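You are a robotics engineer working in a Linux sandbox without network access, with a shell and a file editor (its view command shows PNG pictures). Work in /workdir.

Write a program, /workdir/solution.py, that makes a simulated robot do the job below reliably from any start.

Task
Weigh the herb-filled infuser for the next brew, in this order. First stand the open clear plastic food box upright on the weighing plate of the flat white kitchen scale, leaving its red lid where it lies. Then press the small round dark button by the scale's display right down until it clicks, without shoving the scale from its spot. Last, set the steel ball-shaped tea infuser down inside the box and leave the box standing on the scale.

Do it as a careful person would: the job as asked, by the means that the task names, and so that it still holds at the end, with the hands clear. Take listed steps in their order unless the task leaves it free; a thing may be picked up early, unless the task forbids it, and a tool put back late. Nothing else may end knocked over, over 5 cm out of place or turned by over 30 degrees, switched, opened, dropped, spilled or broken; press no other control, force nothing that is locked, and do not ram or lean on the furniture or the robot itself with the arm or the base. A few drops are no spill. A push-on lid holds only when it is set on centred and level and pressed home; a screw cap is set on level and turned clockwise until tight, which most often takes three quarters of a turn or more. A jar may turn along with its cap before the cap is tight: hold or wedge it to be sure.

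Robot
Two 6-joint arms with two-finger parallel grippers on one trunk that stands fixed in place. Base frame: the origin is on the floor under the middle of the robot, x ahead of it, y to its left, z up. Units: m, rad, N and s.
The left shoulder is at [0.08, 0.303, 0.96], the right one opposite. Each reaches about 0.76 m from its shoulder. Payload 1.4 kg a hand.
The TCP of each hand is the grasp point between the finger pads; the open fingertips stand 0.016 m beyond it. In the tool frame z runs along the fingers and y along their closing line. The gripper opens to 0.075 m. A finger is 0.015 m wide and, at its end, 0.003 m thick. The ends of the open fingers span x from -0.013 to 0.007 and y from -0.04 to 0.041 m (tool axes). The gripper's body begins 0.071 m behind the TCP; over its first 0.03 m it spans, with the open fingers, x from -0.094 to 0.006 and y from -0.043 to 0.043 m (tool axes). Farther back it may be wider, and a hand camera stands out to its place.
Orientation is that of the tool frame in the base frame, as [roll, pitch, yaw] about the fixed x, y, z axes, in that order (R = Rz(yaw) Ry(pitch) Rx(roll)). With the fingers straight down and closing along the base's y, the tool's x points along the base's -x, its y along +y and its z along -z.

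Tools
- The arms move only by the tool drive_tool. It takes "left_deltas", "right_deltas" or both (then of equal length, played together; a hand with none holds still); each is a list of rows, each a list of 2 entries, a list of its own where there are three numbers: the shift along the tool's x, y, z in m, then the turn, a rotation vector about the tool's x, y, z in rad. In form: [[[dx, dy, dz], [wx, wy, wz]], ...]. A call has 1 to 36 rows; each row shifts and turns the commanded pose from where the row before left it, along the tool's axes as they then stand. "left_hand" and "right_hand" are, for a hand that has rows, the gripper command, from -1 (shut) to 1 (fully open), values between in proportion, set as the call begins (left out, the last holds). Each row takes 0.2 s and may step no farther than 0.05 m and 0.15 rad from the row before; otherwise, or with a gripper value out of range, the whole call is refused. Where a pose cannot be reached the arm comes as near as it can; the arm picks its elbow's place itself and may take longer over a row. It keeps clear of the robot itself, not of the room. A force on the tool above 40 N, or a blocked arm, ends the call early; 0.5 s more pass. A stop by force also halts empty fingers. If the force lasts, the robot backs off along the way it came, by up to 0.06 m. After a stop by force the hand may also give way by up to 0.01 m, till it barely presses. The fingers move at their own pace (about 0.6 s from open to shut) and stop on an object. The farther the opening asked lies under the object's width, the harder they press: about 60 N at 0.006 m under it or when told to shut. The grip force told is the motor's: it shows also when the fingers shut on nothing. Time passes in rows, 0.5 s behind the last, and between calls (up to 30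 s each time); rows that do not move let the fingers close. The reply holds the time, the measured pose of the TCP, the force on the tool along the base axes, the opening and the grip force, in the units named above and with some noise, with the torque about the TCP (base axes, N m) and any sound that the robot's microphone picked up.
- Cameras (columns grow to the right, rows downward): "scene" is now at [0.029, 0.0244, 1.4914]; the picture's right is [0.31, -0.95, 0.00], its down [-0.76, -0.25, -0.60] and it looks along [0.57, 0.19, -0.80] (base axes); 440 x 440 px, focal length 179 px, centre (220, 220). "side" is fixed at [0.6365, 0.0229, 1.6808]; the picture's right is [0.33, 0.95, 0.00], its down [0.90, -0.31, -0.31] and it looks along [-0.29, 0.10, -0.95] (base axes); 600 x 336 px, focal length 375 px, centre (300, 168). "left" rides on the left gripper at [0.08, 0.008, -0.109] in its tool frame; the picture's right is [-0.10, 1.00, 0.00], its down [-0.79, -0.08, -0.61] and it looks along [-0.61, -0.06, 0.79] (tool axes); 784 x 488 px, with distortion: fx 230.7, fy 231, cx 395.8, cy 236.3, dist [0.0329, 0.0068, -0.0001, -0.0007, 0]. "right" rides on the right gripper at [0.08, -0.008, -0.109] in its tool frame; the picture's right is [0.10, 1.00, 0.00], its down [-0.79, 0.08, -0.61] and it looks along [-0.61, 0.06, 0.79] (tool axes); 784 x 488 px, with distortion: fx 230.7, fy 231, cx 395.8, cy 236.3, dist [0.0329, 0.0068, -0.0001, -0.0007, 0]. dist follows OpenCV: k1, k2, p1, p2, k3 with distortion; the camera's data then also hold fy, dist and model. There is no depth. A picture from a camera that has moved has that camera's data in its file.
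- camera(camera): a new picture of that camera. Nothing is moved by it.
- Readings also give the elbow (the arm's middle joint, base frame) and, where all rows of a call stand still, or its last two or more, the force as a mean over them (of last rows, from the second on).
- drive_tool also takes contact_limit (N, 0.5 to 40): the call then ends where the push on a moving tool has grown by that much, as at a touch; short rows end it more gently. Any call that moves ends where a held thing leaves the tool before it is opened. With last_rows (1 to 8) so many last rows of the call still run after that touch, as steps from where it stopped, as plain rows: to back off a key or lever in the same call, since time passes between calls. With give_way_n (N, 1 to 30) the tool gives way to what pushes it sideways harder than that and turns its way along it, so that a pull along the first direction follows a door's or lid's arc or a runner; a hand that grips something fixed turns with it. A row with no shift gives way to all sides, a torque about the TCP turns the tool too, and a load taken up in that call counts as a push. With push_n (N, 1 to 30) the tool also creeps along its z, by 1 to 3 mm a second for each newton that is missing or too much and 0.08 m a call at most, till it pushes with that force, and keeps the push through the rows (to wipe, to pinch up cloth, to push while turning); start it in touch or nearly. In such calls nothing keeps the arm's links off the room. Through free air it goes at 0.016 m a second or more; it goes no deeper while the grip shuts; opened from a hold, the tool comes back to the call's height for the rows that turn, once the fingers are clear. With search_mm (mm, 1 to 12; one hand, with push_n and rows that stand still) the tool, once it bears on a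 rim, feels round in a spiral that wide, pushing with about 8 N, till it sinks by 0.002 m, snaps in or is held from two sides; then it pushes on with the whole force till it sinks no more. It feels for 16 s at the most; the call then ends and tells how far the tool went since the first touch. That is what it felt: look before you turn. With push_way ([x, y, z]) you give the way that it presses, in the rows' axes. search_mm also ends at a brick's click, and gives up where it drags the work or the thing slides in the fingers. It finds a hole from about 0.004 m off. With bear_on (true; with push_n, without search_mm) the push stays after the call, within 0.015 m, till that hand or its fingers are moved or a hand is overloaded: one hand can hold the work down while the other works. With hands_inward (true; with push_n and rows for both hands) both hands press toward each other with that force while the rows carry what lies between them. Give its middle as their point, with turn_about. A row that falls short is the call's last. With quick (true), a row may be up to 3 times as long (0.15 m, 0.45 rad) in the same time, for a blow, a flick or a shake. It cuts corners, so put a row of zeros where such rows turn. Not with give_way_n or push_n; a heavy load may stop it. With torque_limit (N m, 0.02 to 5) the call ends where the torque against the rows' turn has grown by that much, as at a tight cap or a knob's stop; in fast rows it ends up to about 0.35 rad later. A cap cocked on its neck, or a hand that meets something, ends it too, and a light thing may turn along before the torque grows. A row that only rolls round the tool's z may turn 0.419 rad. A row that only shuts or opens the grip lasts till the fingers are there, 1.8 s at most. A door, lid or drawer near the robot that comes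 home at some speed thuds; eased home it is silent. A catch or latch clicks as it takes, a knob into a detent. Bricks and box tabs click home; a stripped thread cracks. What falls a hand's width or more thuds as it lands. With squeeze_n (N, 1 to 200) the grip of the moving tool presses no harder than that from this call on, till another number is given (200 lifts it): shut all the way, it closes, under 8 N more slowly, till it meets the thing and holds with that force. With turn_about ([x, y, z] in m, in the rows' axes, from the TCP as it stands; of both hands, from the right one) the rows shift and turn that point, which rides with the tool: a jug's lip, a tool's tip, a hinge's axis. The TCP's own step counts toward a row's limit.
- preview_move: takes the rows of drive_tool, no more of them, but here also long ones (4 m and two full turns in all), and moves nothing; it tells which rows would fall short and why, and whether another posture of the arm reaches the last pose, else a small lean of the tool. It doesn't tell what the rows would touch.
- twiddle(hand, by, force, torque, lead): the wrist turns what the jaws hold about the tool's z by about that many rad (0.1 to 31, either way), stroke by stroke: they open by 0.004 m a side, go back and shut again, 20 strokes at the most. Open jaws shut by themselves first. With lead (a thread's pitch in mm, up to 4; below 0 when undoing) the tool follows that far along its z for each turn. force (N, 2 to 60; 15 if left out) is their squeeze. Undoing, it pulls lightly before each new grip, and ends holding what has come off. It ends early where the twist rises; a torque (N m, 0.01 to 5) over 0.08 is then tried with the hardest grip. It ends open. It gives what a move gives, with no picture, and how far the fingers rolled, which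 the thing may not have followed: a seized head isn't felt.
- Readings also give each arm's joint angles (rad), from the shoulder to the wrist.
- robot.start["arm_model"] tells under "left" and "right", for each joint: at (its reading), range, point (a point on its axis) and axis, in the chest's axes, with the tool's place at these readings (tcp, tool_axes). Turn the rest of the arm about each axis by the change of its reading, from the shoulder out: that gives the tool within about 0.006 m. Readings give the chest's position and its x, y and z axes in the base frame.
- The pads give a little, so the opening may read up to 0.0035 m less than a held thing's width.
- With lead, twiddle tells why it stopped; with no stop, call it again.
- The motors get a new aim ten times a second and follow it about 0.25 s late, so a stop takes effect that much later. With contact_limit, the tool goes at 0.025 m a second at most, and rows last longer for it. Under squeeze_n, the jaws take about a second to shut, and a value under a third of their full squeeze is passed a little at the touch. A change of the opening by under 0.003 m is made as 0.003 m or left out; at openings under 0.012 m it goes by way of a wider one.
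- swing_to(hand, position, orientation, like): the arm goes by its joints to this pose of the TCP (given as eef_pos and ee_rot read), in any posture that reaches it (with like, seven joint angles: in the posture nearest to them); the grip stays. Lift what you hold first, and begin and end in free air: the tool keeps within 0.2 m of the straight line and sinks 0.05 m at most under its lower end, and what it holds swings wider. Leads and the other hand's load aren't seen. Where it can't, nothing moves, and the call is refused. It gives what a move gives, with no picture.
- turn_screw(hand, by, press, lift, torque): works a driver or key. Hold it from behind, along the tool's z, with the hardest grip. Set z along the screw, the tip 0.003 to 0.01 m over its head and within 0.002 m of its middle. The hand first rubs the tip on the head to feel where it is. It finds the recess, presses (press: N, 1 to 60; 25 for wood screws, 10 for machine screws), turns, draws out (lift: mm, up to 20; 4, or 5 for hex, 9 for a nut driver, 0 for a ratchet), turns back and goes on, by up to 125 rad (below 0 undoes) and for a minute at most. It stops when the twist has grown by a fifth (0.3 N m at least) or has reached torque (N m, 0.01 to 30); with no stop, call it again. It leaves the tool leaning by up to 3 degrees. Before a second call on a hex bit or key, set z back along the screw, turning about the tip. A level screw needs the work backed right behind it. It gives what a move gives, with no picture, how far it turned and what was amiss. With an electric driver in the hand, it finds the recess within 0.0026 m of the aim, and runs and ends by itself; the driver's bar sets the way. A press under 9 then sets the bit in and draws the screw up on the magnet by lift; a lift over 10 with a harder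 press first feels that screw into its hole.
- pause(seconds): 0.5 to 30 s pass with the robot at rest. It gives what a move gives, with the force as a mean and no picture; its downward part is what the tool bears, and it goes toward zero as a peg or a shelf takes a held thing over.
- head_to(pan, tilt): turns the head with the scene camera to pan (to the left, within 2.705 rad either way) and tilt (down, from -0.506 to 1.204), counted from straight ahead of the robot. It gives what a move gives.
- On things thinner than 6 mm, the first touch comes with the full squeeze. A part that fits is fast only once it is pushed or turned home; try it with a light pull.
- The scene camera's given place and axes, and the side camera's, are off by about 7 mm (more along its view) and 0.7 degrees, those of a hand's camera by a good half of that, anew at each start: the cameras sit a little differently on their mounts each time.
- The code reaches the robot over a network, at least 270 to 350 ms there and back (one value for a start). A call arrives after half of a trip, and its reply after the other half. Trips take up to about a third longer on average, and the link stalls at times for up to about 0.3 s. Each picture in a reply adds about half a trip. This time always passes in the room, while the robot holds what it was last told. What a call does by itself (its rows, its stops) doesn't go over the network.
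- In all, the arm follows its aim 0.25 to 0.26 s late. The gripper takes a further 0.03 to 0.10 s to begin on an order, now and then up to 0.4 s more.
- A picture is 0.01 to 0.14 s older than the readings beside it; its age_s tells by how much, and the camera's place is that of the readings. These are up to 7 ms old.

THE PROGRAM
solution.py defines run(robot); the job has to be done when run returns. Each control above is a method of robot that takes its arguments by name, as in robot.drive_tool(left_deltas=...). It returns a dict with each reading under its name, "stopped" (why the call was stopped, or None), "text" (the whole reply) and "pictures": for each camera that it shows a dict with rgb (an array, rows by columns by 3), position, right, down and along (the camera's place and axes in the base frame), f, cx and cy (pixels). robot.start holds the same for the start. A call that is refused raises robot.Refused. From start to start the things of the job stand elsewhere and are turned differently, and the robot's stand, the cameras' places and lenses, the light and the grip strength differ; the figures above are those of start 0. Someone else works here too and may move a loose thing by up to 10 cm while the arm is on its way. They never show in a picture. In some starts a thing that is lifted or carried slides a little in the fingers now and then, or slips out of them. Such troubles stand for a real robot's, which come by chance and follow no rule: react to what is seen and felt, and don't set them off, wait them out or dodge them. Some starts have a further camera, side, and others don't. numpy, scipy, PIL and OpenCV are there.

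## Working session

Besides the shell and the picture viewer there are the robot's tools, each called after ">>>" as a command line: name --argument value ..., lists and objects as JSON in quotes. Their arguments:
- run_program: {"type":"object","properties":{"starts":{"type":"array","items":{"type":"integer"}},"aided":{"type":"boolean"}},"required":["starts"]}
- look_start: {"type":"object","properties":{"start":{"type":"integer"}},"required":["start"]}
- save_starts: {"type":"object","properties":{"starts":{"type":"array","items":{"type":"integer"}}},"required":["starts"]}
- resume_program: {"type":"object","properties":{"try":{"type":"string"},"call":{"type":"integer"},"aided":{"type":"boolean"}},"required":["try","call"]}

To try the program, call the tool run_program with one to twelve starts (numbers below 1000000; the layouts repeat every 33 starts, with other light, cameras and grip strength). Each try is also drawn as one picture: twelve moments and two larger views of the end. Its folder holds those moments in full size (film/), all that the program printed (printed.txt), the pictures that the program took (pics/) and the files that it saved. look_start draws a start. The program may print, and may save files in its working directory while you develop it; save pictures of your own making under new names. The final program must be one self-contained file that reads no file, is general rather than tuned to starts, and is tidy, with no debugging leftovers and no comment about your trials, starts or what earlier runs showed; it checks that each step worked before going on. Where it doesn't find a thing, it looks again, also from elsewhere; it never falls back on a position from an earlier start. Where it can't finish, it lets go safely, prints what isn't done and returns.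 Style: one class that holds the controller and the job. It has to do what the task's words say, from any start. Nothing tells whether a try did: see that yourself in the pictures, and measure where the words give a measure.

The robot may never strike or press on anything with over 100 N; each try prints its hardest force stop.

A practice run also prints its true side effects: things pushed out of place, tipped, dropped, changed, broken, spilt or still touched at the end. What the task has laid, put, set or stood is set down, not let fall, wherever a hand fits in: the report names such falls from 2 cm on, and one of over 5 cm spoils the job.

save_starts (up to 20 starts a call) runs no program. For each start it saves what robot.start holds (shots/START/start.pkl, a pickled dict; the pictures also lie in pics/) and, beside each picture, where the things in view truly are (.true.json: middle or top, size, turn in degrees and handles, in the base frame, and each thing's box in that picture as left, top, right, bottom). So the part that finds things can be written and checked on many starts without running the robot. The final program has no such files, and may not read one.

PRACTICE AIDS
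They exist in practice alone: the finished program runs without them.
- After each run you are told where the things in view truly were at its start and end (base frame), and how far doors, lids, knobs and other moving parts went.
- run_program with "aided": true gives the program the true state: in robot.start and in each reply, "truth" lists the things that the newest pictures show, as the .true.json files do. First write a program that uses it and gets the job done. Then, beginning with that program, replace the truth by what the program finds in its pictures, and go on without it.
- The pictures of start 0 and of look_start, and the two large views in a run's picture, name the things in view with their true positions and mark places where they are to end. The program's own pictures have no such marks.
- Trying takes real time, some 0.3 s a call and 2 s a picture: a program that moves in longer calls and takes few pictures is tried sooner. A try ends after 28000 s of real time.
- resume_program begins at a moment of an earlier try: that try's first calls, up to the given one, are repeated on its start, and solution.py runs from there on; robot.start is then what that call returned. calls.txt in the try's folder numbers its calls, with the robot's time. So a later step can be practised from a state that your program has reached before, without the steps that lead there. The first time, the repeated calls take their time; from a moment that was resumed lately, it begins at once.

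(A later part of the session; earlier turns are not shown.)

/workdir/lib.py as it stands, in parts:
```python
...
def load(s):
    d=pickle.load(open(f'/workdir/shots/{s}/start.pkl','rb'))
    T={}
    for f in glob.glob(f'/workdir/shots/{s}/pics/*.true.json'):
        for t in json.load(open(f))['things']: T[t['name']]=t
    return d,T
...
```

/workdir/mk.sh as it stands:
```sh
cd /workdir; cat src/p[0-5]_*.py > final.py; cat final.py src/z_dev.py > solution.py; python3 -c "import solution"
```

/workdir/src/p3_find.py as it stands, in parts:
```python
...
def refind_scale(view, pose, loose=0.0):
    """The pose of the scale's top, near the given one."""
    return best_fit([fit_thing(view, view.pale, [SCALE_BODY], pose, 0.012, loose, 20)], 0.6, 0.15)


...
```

View /workdir/v/m79.png

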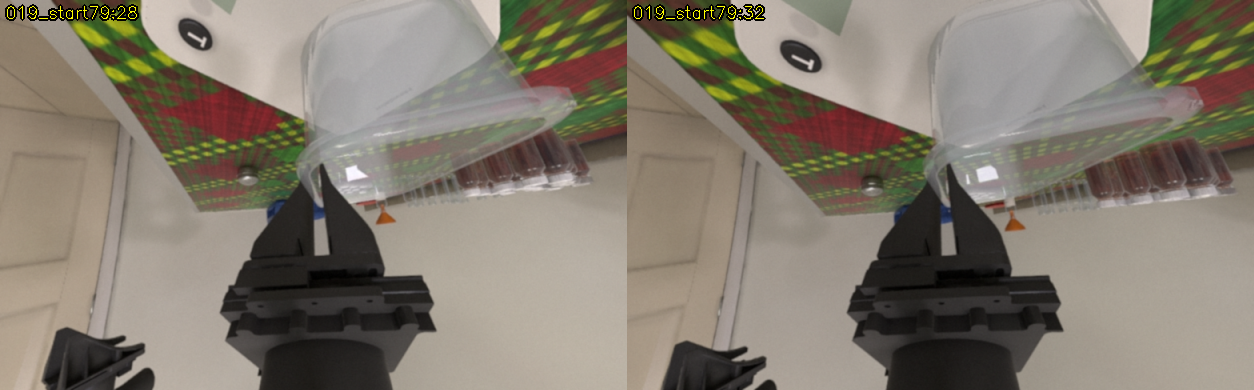

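```bash
cd /workdir && grep -l "stage" runs/*/printed.txt; grep -B3 -E "# scale None" runs/01[2489]_*/trace.txt | cut -c1-170; grep -h -A3 -E "camera (left|right)" runs/01[2489]_*/trace.txt | grep -E "# (button|box|ball) None" | sort | uniq -c; echo; grep -h "# BOX" runs/01[89]_*/trace.txt | grep -c None; grep -h "# button" runs/01[89]_*/trace.txt | awk '{print $(NF-1), $NF}' | sort | uniq -c | sort -k3 | head
```

```text
runs/012_start10/trace.txt-31 camera right
runs/012_start10/trace.txt-   T box [594, -47, 795] 150.0 3; infuser [430, -203, 720] -134.0 0; scale [580, -50, 711] -94.0 0;
runs/012_start10/trace.txt-   # located [1, 2, 4] [ 0.4 -0.2 -0. ]
runs/012_start10/trace.txt:   # scale None s0.24 m0.98
--
runs/012_start10/trace.txt-36 camera right
runs/012_start10/trace.txt-   T box [595, -51, 771] 150.0 4; infuser [430, -203, 720] -134.0 0; scale [580, -50, 711] -94.0 0;
runs/012_start10/trace.txt-   # located [-1, 0, -1] [-0.1  0.1  0.1]
runs/012_start10/trace.txt:   # scale None s0.21 m0.86
--
runs/012_start10/trace.txt-69 camera right
runs/012_start10/trace.txt-   T box [597, -48, 776] 150.0 3; infuser [430, -203, 720] -134.0 0; scale [580, -50, 711] -94.0 0;
runs/012_start10/trace.txt-   # located [0, 1, 0] [ 0.  -0.   0.1]
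runs/012_start10/trace.txt:   # scale None s0.22 m0.94
--
runs/014_start42/trace.txt-19 camera left
runs/014_start42/trace.txt-   T box [603, 249, 732] 80.0 0; infuser [605, -217, 720] 58.0 0; scale [585, 16, 711] -66.0 0;
runs/014_start42/trace.txt-   # not located
runs/014_start42/trace.txt:   # scale None s0.00 m0.00
--
runs/014_start48/trace.txt-20 camera right
runs/014_start48/trace.txt-   T box [441, 231, 732] -5.0 0; infuser [460, -231, 720] -160.0 0; scale [678, -51, 711] -105.0 0;
runs/014_start48/trace.txt-   # not located
runs/014_start48/trace.txt:   # scale None s0.00 m0.00
--
runs/019_start79/trace.txt-32 camera left
runs/019_start79/trace.txt-   T box [601, 15, 772] 120.0 3; infuser [547, -279, 720] 140.0 0; scale [584, 23, 711] -108.0 0;
runs/019_start79/trace.txt-   # located [-2, -1, 1] [ 0.2 -0.1 -0.1]
runs/019_start79/trace.txt:   # scale None s0.14 m0.88
      5    # ball None 
      1    # ball None s1.00 m0.38
      1    # box None s0.92 m0.65 s0.92 m0.65

0
      1 s1.00 m0.94
      1 s1.00 m0.97
      1 s0.84 m1.00
      1 s0.85 m1.00
      1 s0.90 m1.00
     43 s1.00 m1.00
```

```bash
cd /workdir && sed -i 's/\[SCALE_BODY\], pose, 0.012, loose, 20)\], 0.6, 0.15)/[SCALE_BODY], pose, 0.012, loose, 20)], 0.6, 0.1)/' src/p3_find.py && grep -n "0.6, 0.1)" src/p3_find.py && sh mk.sh && cat >> solution.py <<'E'

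def _force(name):
    f = globals()[name]; done = []
    def g(*a):
        globals()['HANDOVER'] = 3.0 if done else -5.0
        done.append(1)
        try: return f(*a)
        finally: globals()['HANDOVER'] = 3.0
    globals()[name] = g
_force('plan_box_move'); _force('plan_ball_move')
E
```

```text
100:    return best_fit([fit_thing(view, view.pale, [SCALE_BODY], pose, 0.012, loose, 20)], 0.6, 0.1)
```

>>> run_program --starts '[102,110,114,171]' --aided true

```text
start 102: the program ran to its end; ended at 221 s after 123 calls; force stops 0; side effects: none; picture: runs/020_start102/film.png
truly, at the start (base frame, m): food box middle [0.641, 0.235, 0.732], turned -151.0 degrees; kitchen scale pan top [0.593, -0.105, 0.72], turned -79.0 degrees; kitchen scale tare button middle [0.502, -0.179, 0.721], slid to -0.0 (shut 0.0, open 0.002); steel tea infuser middle [0.632, -0.336, 0.72], turned -171.0 degrees; kitchen scale middle [0.575, -0.108, 0.711], turned -79.0 degrees
truly, at the end (base frame, m): food box middle [0.595, -0.102, 0.75], turned 151.0 degrees; kitchen scale pan top [0.593, -0.105, 0.72], turned -79.0 degrees; kitchen scale tare button middle [0.502, -0.179, 0.721], slid to -0.0 (shut 0.0, open 0.002); steel tea infuser middle [0.6, -0.093, 0.742], turned -117.0 degrees; kitchen scale middle [0.575, -0.108, 0.711], turned -79.0 degrees
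truly, parts that move: kitchen scale tare button slides from 0 (shut) to 2 (open) mm: -0 at the start, -0 to 2 on the way, -0 at the end; top counter drawer slides from 0 (shut) to 415 (open) mm: 0 at the start, 0 to 0 on the way, 0 at the end; second counter drawer slides from 0 (shut) to 415 (open) mm: 0 at the start, 0 to 0 on the way, 0 at the end; third counter drawer slides from 0 (shut) to 415 (open) mm: 0 at the start, 0 to 0 on the way, 0 at the end; left stock cupboard door turns from 0 (shut) to 108 (open) degrees: 0 at the start, 0 to 0 on the way, 0 at the end
calls 123 t 220 cpu 19 | BOX-l c-8 stage, BOX-r c1, BALL-r c-4 stage, miss-ball@90, @90 !the infuser is not where it was seen., BALL-r c0

start 110: the program ran to its end; ended at 217 s after 122 calls; force stops 0; side effects: none; picture: runs/020_start110/film.png
truly, at the start (base frame, m): food box middle [0.479, 0.155, 0.732], turned -123.0 degrees; kitchen scale pan top [0.667, -0.082, 0.72], turned -89.0 degrees; kitchen scale tare button middle [0.564, -0.139, 0.721], slid to -0.0 (shut 0.0, open 0.002); steel tea infuser middle [0.535, -0.361, 0.72], turned -65.0 degrees; kitchen scale middle [0.649, -0.082, 0.711], turned -89.0 degrees
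truly, at the end (base frame, m): food box middle [0.666, -0.08, 0.75], turned 161.0 degrees; kitchen scale pan top [0.667, -0.082, 0.72], turned -89.0 degrees; kitchen scale tare button middle [0.564, -0.139, 0.721], slid to -0.0 (shut 0.0, open 0.002); steel tea infuser middle [0.679, -0.072, 0.743], turned 0.0 degrees; kitchen scale middle [0.649, -0.082, 0.711], turned -89.0 degrees
truly, parts that move: kitchen scale tare button slides from 0 (shut) to 2 (open) mm: -0 at the start, -0 to 2 on the way, -0 at the end; left stock cupboard door turns from 0 (shut) to 108 (open) degrees: 0 at the start, 0 to 0 on the way, 0 at the end; right stock cupboard door turns from 0 (shut) to 108 (open) degrees: 0 at the start, 0 to 0 on the way, 0 at the end
calls 122 t 216 cpu 16 | unloc@9, BOX-r c-1, BALL-r c-3 stage, BALL-r c2, miss-ball@86, @86 !the infuser is not where it was seen., BALL-r c2

start 114: the program ran to its end; ended at 245 s after 135 calls; force stops 0; side effects: none; picture: runs/020_start114/film.png
truly, at the start (base frame, m): food box middle [0.441, 0.231, 0.732], turned -5.0 degrees; kitchen scale pan top [0.695, -0.056, 0.72], turned -105.0 degrees; kitchen scale tare button middle [0.581, -0.082, 0.721], slid to -0.0 (shut 0.0, open 0.002); steel tea infuser middle [0.46, -0.231, 0.72], turned -160.0 degrees; kitchen scale middle [0.678, -0.051, 0.711], turned -105.0 degrees
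truly, at the end (base frame, m): food box middle [0.685, -0.056, 0.75], turned 78.0 degrees; kitchen scale pan top [0.695, -0.056, 0.72], turned -105.0 degrees; kitchen scale tare button middle [0.581, -0.082, 0.721], slid to -0.0 (shut 0.0, open 0.002); steel tea infuser middle [0.701, -0.038, 0.743], turned -178.0 degrees; kitchen scale middle [0.678, -0.051, 0.711], turned -105.0 degrees
truly, parts that move: kitchen scale tare button slides from 0 (shut) to 2 (open) mm: -0 at the start, -0 to 2 on the way, -0 at the end; second counter drawer slides from 0 (shut) to 415 (open) mm: 0 at the start, 0 to 0 on the way, 0 at the end; left stock cupboard door turns from 0 (shut) to 108 (open) degrees: 0 at the start, 0 to 0 on the way, 0 at the end; right stock cupboard door turns from 0 (shut) to 108 (open) degrees: 0 at the start, 0 to 0 on the way, 0 at the end
calls 135 t 244 cpu 21 | BOX-l c-3 stage, BOX-r c6 short, BALL-r c-2 stage, BALL-r c3

start 171: the program ran to its end; ended at 254 s after 133 calls; force stops 0; side effects: none; picture: runs/020_start171/film.png
truly, at the start (base frame, m): food box middle [0.564, 0.318, 0.732], turned 100.0 degrees; kitchen scale pan top [0.697, 0.031, 0.72], turned -65.0 degrees; kitchen scale tare button middle [0.627, -0.064, 0.721], slid to -0.0 (shut 0.0, open 0.002); steel tea infuser middle [0.375, -0.124, 0.72], turned -89.0 degrees; kitchen scale middle [0.681, 0.023, 0.711], turned -65.0 degrees
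truly, at the end (base frame, m): food box middle [0.675, 0.025, 0.75], turned -53.0 degrees; kitchen scale pan top [0.697, 0.031, 0.72], turned -65.0 degrees; kitchen scale tare button middle [0.627, -0.064, 0.721], slid to -0.0 (shut 0.0, open 0.002); steel tea infuser middle [0.705, 0.004, 0.743], turned -14.0 degrees; kitchen scale middle [0.681, 0.023, 0.711], turned -65.0 degrees
truly, parts that move: kitchen scale tare button slides from 0 (shut) to 2 (open) mm: -0 at the start, -0 to 2 on the way, -0 at the end; top counter drawer slides from 0 (shut) to 415 (open) mm: 0 at the start, 0 to 0 on the way, 0 at the end; second counter drawer slides from 0 (shut) to 415 (open) mm: 0 at the start, 0 to 0 on the way, 0 at the end; left stock cupboard door turns from 0 (shut) to 108 (open) degrees: 0 at the start, 0 to 0 on the way, 0 at the end
calls 133 t 254 cpu 21 | BOX-l c-1 stage, BOX-l c8, unloc@42, BALL-l c-2 stage, BALL-l c3
```

```bash
cd /workdir && for s in 102 110; do grep -B12 "not where" runs/020_start$s/trace.txt | grep -E "^   T|Trouble|# ball" | cut -c1-140; done; sh mk.sh; cp final.py solution.py; grep -nE "truth|open\(|pickle|import " solution.py; python3 -c "import solution" && md5sum solution.py
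```

```text
   T box [595, -102, 750] 151.0 0; infuser [632, -336, 720] -171.0 0; scale [575, -108, 711] -79.0 0;
   # ball [623, -324, 702] y0 l0.0 s1.00 m0.74
   T box [595, -102, 750] 151.0 0; infuser [594, -291, 721] -170.0 0; scale [575, -108, 711] -79.0 0;
   # ball None 
!! Trouble: the infuser is not where it was seen.
   T box [667, -80, 750] 160.0 0; infuser [492, -246, 721] -51.0 0; scale [649, -82, 711] -89.0 0;
   # ball [492, -240, 702] y0 l0.0 s1.00 m0.84
   T box [667, -80, 750] 160.0 0; infuser [552, -258, 721] -49.0 0; scale [649, -82, 711] -89.0 0;
   # ball None 
!! Trouble: the infuser is not where it was seen.
9:from types import SimpleNamespace
11:import cv2
12:import numpy as np
13:from scipy.optimize import least_squares, linprog
14:from scipy.spatial.transform import Rotation
94008cf230fdf3a8e74764b79993e229  solution.py
```

>>> run_program --starts '[20,21,22,23,24,25,26,27,28,29,30,31]'

```text
start 20: the program ran to its end; ended at 161 s after 93 calls; force stops 0; side effects: none; picture: runs/021_start20/film.png
truly, at the start (base frame, m): food box middle [0.435, 0.31, 0.732], turned 32.0 degrees; kitchen scale pan top [0.51, -0.116, 0.72], turned -63.0 degrees; kitchen scale tare button middle [0.442, -0.212, 0.721], slid to -0.0 (shut 0.0, open 0.002); steel tea infuser middle [0.343, -0.32, 0.72], turned 121.0 degrees; kitchen scale middle [0.494, -0.124, 0.711], turned -63.0 degrees
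truly, at the end (base frame, m): food box middle [0.513, -0.116, 0.75], turned -10.0 degrees; kitchen scale pan top [0.51, -0.116, 0.72], turned -63.0 degrees; kitchen scale tare button middle [0.442, -0.212, 0.721], slid to -0.0 (shut 0.0, open 0.002); steel tea infuser middle [0.514, -0.115, 0.742], turned -172.0 degrees; kitchen scale middle [0.494, -0.124, 0.711], turned -63.0 degrees; water bottle middle [0.406, 0.874, 0.783], turned -70.0 degrees
truly, parts that move: kitchen scale tare button slides from 0 (shut) to 2 (open) mm: -0 at the start, -0 to 2 on the way, -0 at the end; second counter drawer slides from 0 (shut) to 415 (open) mm: 0 at the start, 0 to 0 on the way, 0 at the end; third counter drawer slides from 0 (shut) to 415 (open) mm: 0 at the start, 0 to 0 on the way, 0 at the end; left stock cupboard door turns from 0 (shut) to 108 (open) degrees: 0 at the start, 0 to 0 on the way, 0 at the end; right stock cupboard door turns from 0 (shut) to 108 (open) degrees: 0 at the start, 0 to 0 on the way, 0 at the end

start 21: the program ran to its end; ended at 152 s after 84 calls; force stops 0; side effects: none; picture: runs/021_start21/film.png
truly, at the start (base frame, m): food box middle [0.516, 0.358, 0.732], turned 160.0 degrees; kitchen scale pan top [0.504, 0.021, 0.72], turned -74.0 degrees; kitchen scale tare button middle [0.42, -0.061, 0.721], slid to -0.0 (shut 0.0, open 0.002); steel tea infuser middle [0.589, -0.207, 0.72], turned -129.0 degrees; kitchen scale middle [0.487, 0.016, 0.711], turned -74.0 degrees
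truly, at the end (base frame, m): food box middle [0.507, 0.021, 0.75], turned 91.0 degrees; kitchen scale pan top [0.504, 0.021, 0.72], turned -74.0 degrees; kitchen scale tare button middle [0.42, -0.061, 0.721], slid to -0.0 (shut 0.0, open 0.002); steel tea infuser middle [0.519, 0.018, 0.743], turned -150.0 degrees; kitchen scale middle [0.487, 0.016, 0.711], turned -74.0 degrees
truly, parts that move: kitchen scale tare button slides from 0 (shut) to 2 (open) mm: -0 at the start, -0 to 2 on the way, -0 at the end; top counter drawer slides from 0 (shut) to 415 (open) mm: 0 at the start, 0 to 0 on the way, 0 at the end; second counter drawer slides from 0 (shut) to 415 (open) mm: 0 at the start, 0 to 0 on the way, 0 at the end; third counter drawer slides from 0 (shut) to 415 (open) mm: 0 at the start, 0 to 0 on the way, 0 at the end; left stock cupboard door turns from 0 (shut) to 108 (open) degrees: 0 at the start, 0 to 0 on the way, 0 at the end

start 22: the program ran to its end; ended at 163 s after 95 calls; force stops 0; side effects: none; picture: runs/021_start22/film.png
truly, at the start (base frame, m): food box middle [0.445, 0.315, 0.732], turned -157.0 degrees; kitchen scale pan top [0.56, 0.022, 0.72], turned -111.0 degrees; kitchen scale tare button middle [0.443, 0.008, 0.721], slid to -0.0 (shut 0.0, open 0.002); steel tea infuser middle [0.51, -0.202, 0.72], turned 32.0 degrees; kitchen scale middle [0.543, 0.029, 0.711], turned -111.0 degrees
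truly, at the end (base frame, m): food box middle [0.558, 0.025, 0.75], turned 119.0 degrees; kitchen scale pan top [0.56, 0.022, 0.72], turned -111.0 degrees; kitchen scale tare button middle [0.443, 0.008, 0.721], slid to -0.0 (shut 0.0, open 0.002); steel tea infuser middle [0.566, 0.03, 0.743], turned 52.0 degrees; kitchen scale middle [0.543, 0.029, 0.711], turned -111.0 degrees
truly, parts that move: kitchen scale tare button slides from 0 (shut) to 2 (open) mm: -0 at the start, -0 to 2 on the way, -0 at the end; second counter drawer slides from 0 (shut) to 415 (open) mm: 0 at the start, 0 to 0 on the way, 0 at the end; left stock cupboard door turns from 0 (shut) to 108 (open) degrees: 0 at the start, 0 to 0 on the way, 0 at the end

start 23: the program ran to its end; ended at 155 s after 87 calls; force stops 0; side effects: none; picture: runs/021_start23/film.png
truly, at the start (base frame, m): food box middle [0.525, 0.249, 0.732], turned -29.0 degrees; kitchen scale pan top [0.48, -0.022, 0.72], turned -83.0 degrees; kitchen scale tare button middle [0.383, -0.089, 0.721], slid to -0.0 (shut 0.0, open 0.002); steel tea infuser middle [0.336, -0.192, 0.72], turned -9.0 degrees; kitchen scale middle [0.462, -0.024, 0.711], turned -83.0 degrees; lid middle [0.72, 0.2, 0.72], turned -90.0 degrees
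truly, at the end (base frame, m): food box middle [0.48, -0.024, 0.75], turned -91.0 degrees; kitchen scale pan top [0.48, -0.022, 0.72], turned -83.0 degrees; kitchen scale tare button middle [0.383, -0.089, 0.721], slid to -0.0 (shut 0.0, open 0.002); steel tea infuser middle [0.477, -0.027, 0.742], turned -45.0 degrees; kitchen scale middle [0.462, -0.024, 0.711], turned -83.0 degrees
truly, parts that move: kitchen scale tare button slides from 0 (shut) to 2 (open) mm: -0 at the start, -0 to 2 on the way, -0 at the end; second counter drawer slides from 0 (shut) to 415 (open) mm: 0 at the start, 0 to 0 on the way, 0 at the end; left stock cupboard door turns from 0 (shut) to 108 (open) degrees: 0 at the start, 0 to 0 on the way, 0 at the end

start 24: the program ran to its end; ended at 164 s after 90 calls; force stops 0; side effects: none; picture: runs/021_start24/film.png
truly, at the start (base frame, m): food box middle [0.395, 0.295, 0.732], turned 124.0 degrees; kitchen scale pan top [0.591, -0.002, 0.72], turned -95.0 degrees; kitchen scale tare button middle [0.483, -0.047, 0.721], slid to -0.0 (shut 0.0, open 0.002); steel tea infuser middle [0.442, -0.257, 0.72], turned 52.0 degrees; kitchen scale middle [0.573, 0.0, 0.711], turned -95.0 degrees
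truly, at the end (base frame, m): food box middle [0.593, -0.004, 0.75], turned 120.0 degrees; kitchen scale pan top [0.591, -0.002, 0.72], turned -95.0 degrees; kitchen scale tare button middle [0.483, -0.047, 0.721], slid to -0.0 (shut 0.0, open 0.002); steel tea infuser middle [0.604, 0.0, 0.743], turned 74.0 degrees; kitchen scale middle [0.573, 0.0, 0.711], turned -95.0 degrees
truly, parts that move: kitchen scale tare button slides from 0 (shut) to 2 (open) mm: -0 at the start, -0 to 2 on the way, -0 at the end; second counter drawer slides from 0 (shut) to 415 (open) mm: 0 at the start, 0 to 0 on the way, 0 at the end; left stock cupboard door turns from 0 (shut) to 108 (open) degrees: 0 at the start, 0 to 0 on the way, 0 at the end; right stock cupboard door turns from 0 (shut) to 108 (open) degrees: 0 at the start, 0 to 0 on the way, 0 at the end

start 25: the program ran to its end; ended at 161 s after 87 calls; force stops 0; side effects: none; picture: runs/021_start25/film.png
truly, at the start (base frame, m): food box middle [0.492, 0.258, 0.732], turned 5.0 degrees; kitchen scale pan top [0.479, 0.07, 0.72], turned -57.0 degrees; kitchen scale tare button middle [0.422, -0.033, 0.721], slid to -0.0 (shut 0.0, open 0.002); steel tea infuser middle [0.527, -0.247, 0.72], turned 172.0 degrees; kitchen scale middle [0.464, 0.06, 0.711], turned -57.0 degrees; blue bottle cap middle [0.456, 0.924, 0.862], turned -70.0 degrees; barrel plug middle [0.544, 0.768, 0.707], turned -65.0 degrees; water bottle middle [0.456, 0.924, 0.783], turned -70.0 degrees
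truly, at the end (base frame, m): food box middle [0.484, 0.07, 0.75], turned -51.0 degrees; kitchen scale pan top [0.479, 0.07, 0.72], turned -57.0 degrees; kitchen scale tare button middle [0.422, -0.033, 0.721], slid to -0.0 (shut 0.0, open 0.002); steel tea infuser middle [0.483, 0.07, 0.743], turned -165.0 degrees; kitchen scale middle [0.464, 0.06, 0.711], turned -57.0 degrees
truly, parts that move: kitchen scale tare button slides from 0 (shut) to 2 (open) mm: -0 at the start, -0 to 2 on the way, -0 at the end; second counter drawer slides from 0 (shut) to 415 (open) mm: 0 at the start, 0 to 0 on the way, 0 at the end; third counter drawer slides from 0 (shut) to 415 (open) mm: 0 at the start, 0 to 0 on the way, 0 at the end; left stock cupboard door turns from 0 (shut) to 108 (open) degrees: 0 at the start, 0 to 0 on the way, 0 at the end; right stock cupboard door turns from 0 (shut) to 108 (open) degrees: 0 at the start, 0 to 0 on the way, 0 at the end

start 26: the program ran to its end; ended at 154 s after 92 calls; force stops 0; side effects: none; picture: runs/021_start26/film.png
truly, at the start (base frame, m): food box middle [0.551, 0.225, 0.732], turned -81.0 degrees; kitchen scale pan top [0.55, -0.05, 0.72], turned -89.0 degrees; kitchen scale tare button middle [0.447, -0.107, 0.721], slid to -0.0 (shut 0.0, open 0.002); steel tea infuser middle [0.488, -0.26, 0.72], turned 106.0 degrees; kitchen scale middle [0.532, -0.05, 0.711], turned -89.0 degrees
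truly, at the end (base frame, m): food box middle [0.553, -0.054, 0.75], turned -61.0 degrees; kitchen scale pan top [0.55, -0.05, 0.72], turned -89.0 degrees; kitchen scale tare button middle [0.447, -0.107, 0.721], slid to -0.0 (shut 0.0, open 0.002); steel tea infuser middle [0.561, -0.051, 0.743], turned 117.0 degrees; kitchen scale middle [0.532, -0.05, 0.711], turned -89.0 degrees
truly, parts that move: kitchen scale tare button slides from 0 (shut) to 2 (open) mm: -0 at the start, -0 to 2 on the way, -0 at the end; top counter drawer slides from 0 (shut) to 415 (open) mm: 0 at the start, 0 to 0 on the way, 0 at the end; second counter drawer slides from 0 (shut) to 415 (open) mm: 0 at the start, 0 to 0 on the way, 0 at the end; left stock cupboard door turns from 0 (shut) to 108 (open) degrees: 0 at the start, 0 to 0 on the way, 0 at the end

start 27: the program ran to its end; ended at 159 s after 92 calls; force stops 0; side effects: none; picture: runs/021_start27/film.png
truly, at the start (base frame, m): food box middle [0.496, 0.268, 0.732], turned 7.0 degrees; kitchen scale pan top [0.424, 0.029, 0.72], turned -85.0 degrees; kitchen scale tare button middle [0.325, -0.034, 0.721], slid to -0.0 (shut 0.0, open 0.002); steel tea infuser middle [0.451, -0.137, 0.72], turned -171.0 degrees; kitchen scale middle [0.406, 0.028, 0.711], turned -85.0 degrees; blue bottle cap middle [0.405, 0.924, 0.862], turned -70.0 degrees; barrel plug middle [0.493, 0.768, 0.707], turned -65.0 degrees; water bottle middle [0.405, 0.924, 0.783], turned -70.0 degrees; thin adaptor lead middle [0.391, 0.924, 0.704]
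truly, at the end (base frame, m): food box middle [0.43, 0.024, 0.75], turned -91.0 degrees; kitchen scale pan top [0.424, 0.029, 0.72], turned -85.0 degrees; kitchen scale tare button middle [0.325, -0.034, 0.721], slid to -0.0 (shut 0.0, open 0.002); steel tea infuser middle [0.423, 0.02, 0.742], turned 163.0 degrees; kitchen scale middle [0.406, 0.028, 0.711], turned -85.0 degrees
truly, parts that move: kitchen scale tare button slides from 0 (shut) to 2 (open) mm: -0 at the start, -0 to 2 on the way, -0 at the end; second counter drawer slides from 0 (shut) to 415 (open) mm: 0 at the start, 0 to 0 on the way, 0 at the end; left stock cupboard door turns from 0 (shut) to 108 (open) degrees: 0 at the start, 0 to 0 on the way, 0 at the end

start 28: the program ran to its end; ended at 163 s after 93 calls; force stops 0; side effects: none; picture: runs/021_start28/film.png
truly, at the start (base frame, m): food box middle [0.486, 0.405, 0.732], turned -74.0 degrees; kitchen scale pan top [0.538, 0.042, 0.72], turned -48.0 degrees; kitchen scale tare button middle [0.498, -0.069, 0.721], slid to -0.0 (shut 0.0, open 0.002); steel tea infuser middle [0.472, -0.216, 0.72], turned 77.0 degrees; kitchen scale middle [0.525, 0.03, 0.711], turned -48.0 degrees
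truly, at the end (base frame, m): food box middle [0.541, 0.043, 0.75], turned -49.0 degrees; kitchen scale pan top [0.538, 0.042, 0.72], turned -48.0 degrees; kitchen scale tare button middle [0.498, -0.069, 0.721], slid to -0.0 (shut 0.0, open 0.002); steel tea infuser middle [0.549, 0.051, 0.743], turned 104.0 degrees; kitchen scale middle [0.525, 0.03, 0.711], turned -48.0 degrees
truly, parts that move: kitchen scale tare button slides from 0 (shut) to 2 (open) mm: -0 at the start, -0 to 2 on the way, -0 at the end; top counter drawer slides from 0 (shut) to 415 (open) mm: 0 at the start, 0 to 0 on the way, 0 at the end; second counter drawer slides from 0 (shut) to 415 (open) mm: 0 at the start, 0 to 0 on the way, 0 at the end; third counter drawer slides from 0 (shut) to 415 (open) mm: 0 at the start, 0 to 0 on the way, 0 at the end; left stock cupboard door turns from 0 (shut) to 108 (open) degrees: 0 at the start, 0 to 0 on the way, 0 at the end; right stock cupboard door turns from 0 (shut) to 108 (open) degrees: 0 at the start, 0 to 0 on the way, 0 at the end

start 29: the program ran to its end; ended at 156 s after 88 calls; force stops 0; side effects: none; picture: runs/021_start29/film.png
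truly, at the start (base frame, m): food box middle [0.532, 0.298, 0.732], turned -145.0 degrees; kitchen scale pan top [0.643, -0.094, 0.72], turned -91.0 degrees; kitchen scale tare button middle [0.538, -0.146, 0.721], slid to -0.0 (shut 0.0, open 0.002); steel tea infuser middle [0.566, -0.397, 0.72], turned -128.0 degrees; kitchen scale middle [0.625, -0.093, 0.711], turned -91.0 degrees; blue bottle cap middle [0.506, 0.874, 0.862], turned -70.0 degrees; barrel plug middle [0.594, 0.718, 0.707], turned -65.0 degrees; water bottle middle [0.506, 0.874, 0.783], turned -70.0 degrees
truly, at the end (base frame, m): food box middle [0.633, -0.091, 0.75], turned 119.0 degrees; kitchen scale pan top [0.643, -0.094, 0.72], turned -91.0 degrees; kitchen scale tare button middle [0.538, -0.146, 0.721], slid to -0.0 (shut 0.0, open 0.002); steel tea infuser middle [0.644, -0.084, 0.746], turned -86.0 degrees; kitchen scale middle [0.625, -0.093, 0.711], turned -91.0 degrees
truly, parts that move: kitchen scale tare button slides from 0 (shut) to 2 (open) mm: -0 at the start, -0 to 2 on the way, -0 at the end; top counter drawer slides from 0 (shut) to 415 (open) mm: 0 at the start, 0 to 0 on the way, 0 at the end; second counter drawer slides from 0 (shut) to 415 (open) mm: 0 at the start, 0 to 0 on the way, 0 at the end; third counter drawer slides from 0 (shut) to 415 (open) mm: 0 at the start, 0 to 0 on the way, 0 at the end; left stock cupboard door turns from 0 (shut) to 108 (open) degrees: 0 at the start, 0 to 0 on the way, 0 at the end; right stock cupboard door turns from 0 (shut) to 108 (open) degrees: 0 at the start, 0 to 0 on the way, 0 at the end

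start 30: the program ran to its end; ended at 185 s after 100 calls; force stops 0; side effects: none; picture: runs/021_start30/film.png
truly, at the start (base frame, m): food box middle [0.546, 0.281, 0.732], turned -88.0 degrees; kitchen scale pan top [0.606, -0.007, 0.72], turned -87.0 degrees; kitchen scale tare button middle [0.505, -0.068, 0.721], slid to -0.0 (shut 0.0, open 0.002); steel tea infuser middle [0.564, -0.172, 0.72], turned 94.0 degrees; kitchen scale middle [0.588, -0.008, 0.711], turned -87.0 degrees; barrel plug middle [0.544, 0.818, 0.707], turned -65.0 degrees
truly, at the end (base frame, m): food box middle [0.606, -0.011, 0.75], turned -61.0 degrees; kitchen scale pan top [0.606, -0.007, 0.72], turned -87.0 degrees; kitchen scale tare button middle [0.505, -0.068, 0.721], slid to -0.0 (shut 0.0, open 0.002); steel tea infuser middle [0.616, -0.004, 0.743], turned 111.0 degrees; kitchen scale middle [0.588, -0.008, 0.711], turned -87.0 degrees
truly, parts that move: kitchen scale tare button slides from 0 (shut) to 2 (open) mm: -0 at the start, -0 to 2 on the way, -0 at the end; top counter drawer slides from 0 (shut) to 415 (open) mm: 0 at the start, 0 to 0 on the way, 0 at the end; second counter drawer slides from 0 (shut) to 415 (open) mm: 0 at the start, 0 to 0 on the way, 0 at the end; left stock cupboard door turns from 0 (shut) to 108 (open) degrees: 0 at the start, 0 to 0 on the way, 0 at the end
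Trouble: the infuser is not where it was seen.

start 31: the program ran to its end; ended at 164 s after 88 calls; force stops 0; side effects: none; picture: runs/021_start31/film.png
truly, at the start (base frame, m): food box middle [0.621, 0.358, 0.732], turned -1.0 degrees; kitchen scale pan top [0.573, 0.145, 0.72], turned -44.0 degrees; kitchen scale tare button middle [0.539, 0.032, 0.721], slid to -0.0 (shut 0.0, open 0.002); steel tea infuser middle [0.536, -0.125, 0.72], turned 75.0 degrees; kitchen scale middle [0.56, 0.132, 0.711], turned -44.0 degrees
truly, at the end (base frame, m): food box middle [0.576, 0.141, 0.75], turned -51.0 degrees; kitchen scale pan top [0.573, 0.145, 0.72], turned -44.0 degrees; kitchen scale tare button middle [0.539, 0.032, 0.721], slid to -0.0 (shut 0.0, open 0.002); steel tea infuser middle [0.569, 0.142, 0.742], turned 139.0 degrees; kitchen scale middle [0.56, 0.132, 0.711], turned -44.0 degrees
truly, parts that move: kitchen scale tare button slides from 0 (shut) to 2 (open) mm: -0 at the start, -0 to 2 on the way, -0 at the end; second counter drawer slides from 0 (shut) to 415 (open) mm: 0 at the start, 0 to 0 on the way, 0 at the end; third counter drawer slides from 0 (shut) to 415 (open) mm: 0 at the start, 0 to 0 on the way, 0 at the end; left stock cupboard door turns from 0 (shut) to 108 (open) degrees: 0 at the start, 0 to 0 on the way, 0 at the end
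```

```bash
cd /workdir && ls runs/021_start29/pics runs/021_start29/film | head -50; grep -c click runs/021_*/calls.txt | tr '\n' ' '; sed -n '1,3p;45,52p' runs/021_start29/calls.txt | cut -c1-200
python3 - <<'E'
import cv2,glob,json,numpy as np
ims=[]
S={20:(.51,-.116),21:(.504,.021),22:(.56,.022),23:(.48,-.022),24:(.591,-.002),25:(.479,.07),26:(.55,-.05),27:(.424,.029),28:(.538,.042),29:(.643,-.094),30:(.606,-.007),31:(.573,.145)}
for s,(x,y) in S.items():
    f=sorted(glob.glob(f'runs/021_start{s}/pics/*scene.png'))[-1]
    c=json.load(open(f[:-4]+'.json')); c=c.get('camera',c)
    d=np.array([x,y,.74])-c['position']; z=d@c['along']
    u,v=int(c['cx']+c['f']*(d@c['right'])/z),int(c['cy']+c['f']*(d@c['down'])/z)
    im=cv2.resize(cv2.imread(f)[v-42:v+30,u-64:u+32],(384,288),interpolation=cv2.INTER_CUBIC)
    cv2.putText(im,str(s),(5,22),0,.7,(0,255,255),2); ims.append(im)
cv2.imwrite('v/end21.png',np.vstack([np.hstack(ims[i:i+4]) for i in (0,4,8)]))
E
```

```text
runs/021_start29/film:
00_0s.png
01_17s.png
02_28s.png
03_40s.png
04_58s.png
05_70s.png
06_83s.png
07_93s.png
08_109s.png
09_130s.png
10_145s.png
11_156s.png

runs/021_start29/pics:
000_left.json
000_left.png
000_right.json
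000_right.png
000_scene.json
000_scene.png
000_side.json
000_side.png
005_scene.json
005_scene.png
006_left.json
006_left.png
009_left.json
009_left.png
012_right.json
012_right.png
015_right.json
015_right.png
018_scene.json
018_scene.png
021_left.json
021_left.png
024_left.json
024_left.png
042_left.json
042_left.png
045_left.json
045_left.png
055_scene.json
055_scene.png
058_right.json
058_right.png
062_right.json
062_right.png
075_scene.json
runs/021_start20/calls.txt:0 runs/021_start21/calls.txt:0 runs/021_start22/calls.txt:0 runs/021_start23/calls.txt:0 runs/021_start24/calls.txt:0 runs/021_start25/calls.txt:0 runs/021_start26/calls.txt:0 runs/021_start27/calls.txt:0 runs/021_start28/calls.txt:0 runs/021_start29/calls.txt:0 runs/021_start30/calls.txt:0 runs/021_start31/calls.txt:0 1 4.2 s drive_tool
2 7.8 s drive_tool
3 9.2 s head_to
45 90.5 s drive_tool
46 91.6 s drive_tool
47 92.7 s drive_tool
48 93.0 s camera
49 94.7 s drive_tool
50 95.7 s drive_tool
51 96.7 s drive_tool
52 97.7 s drive_tool
```

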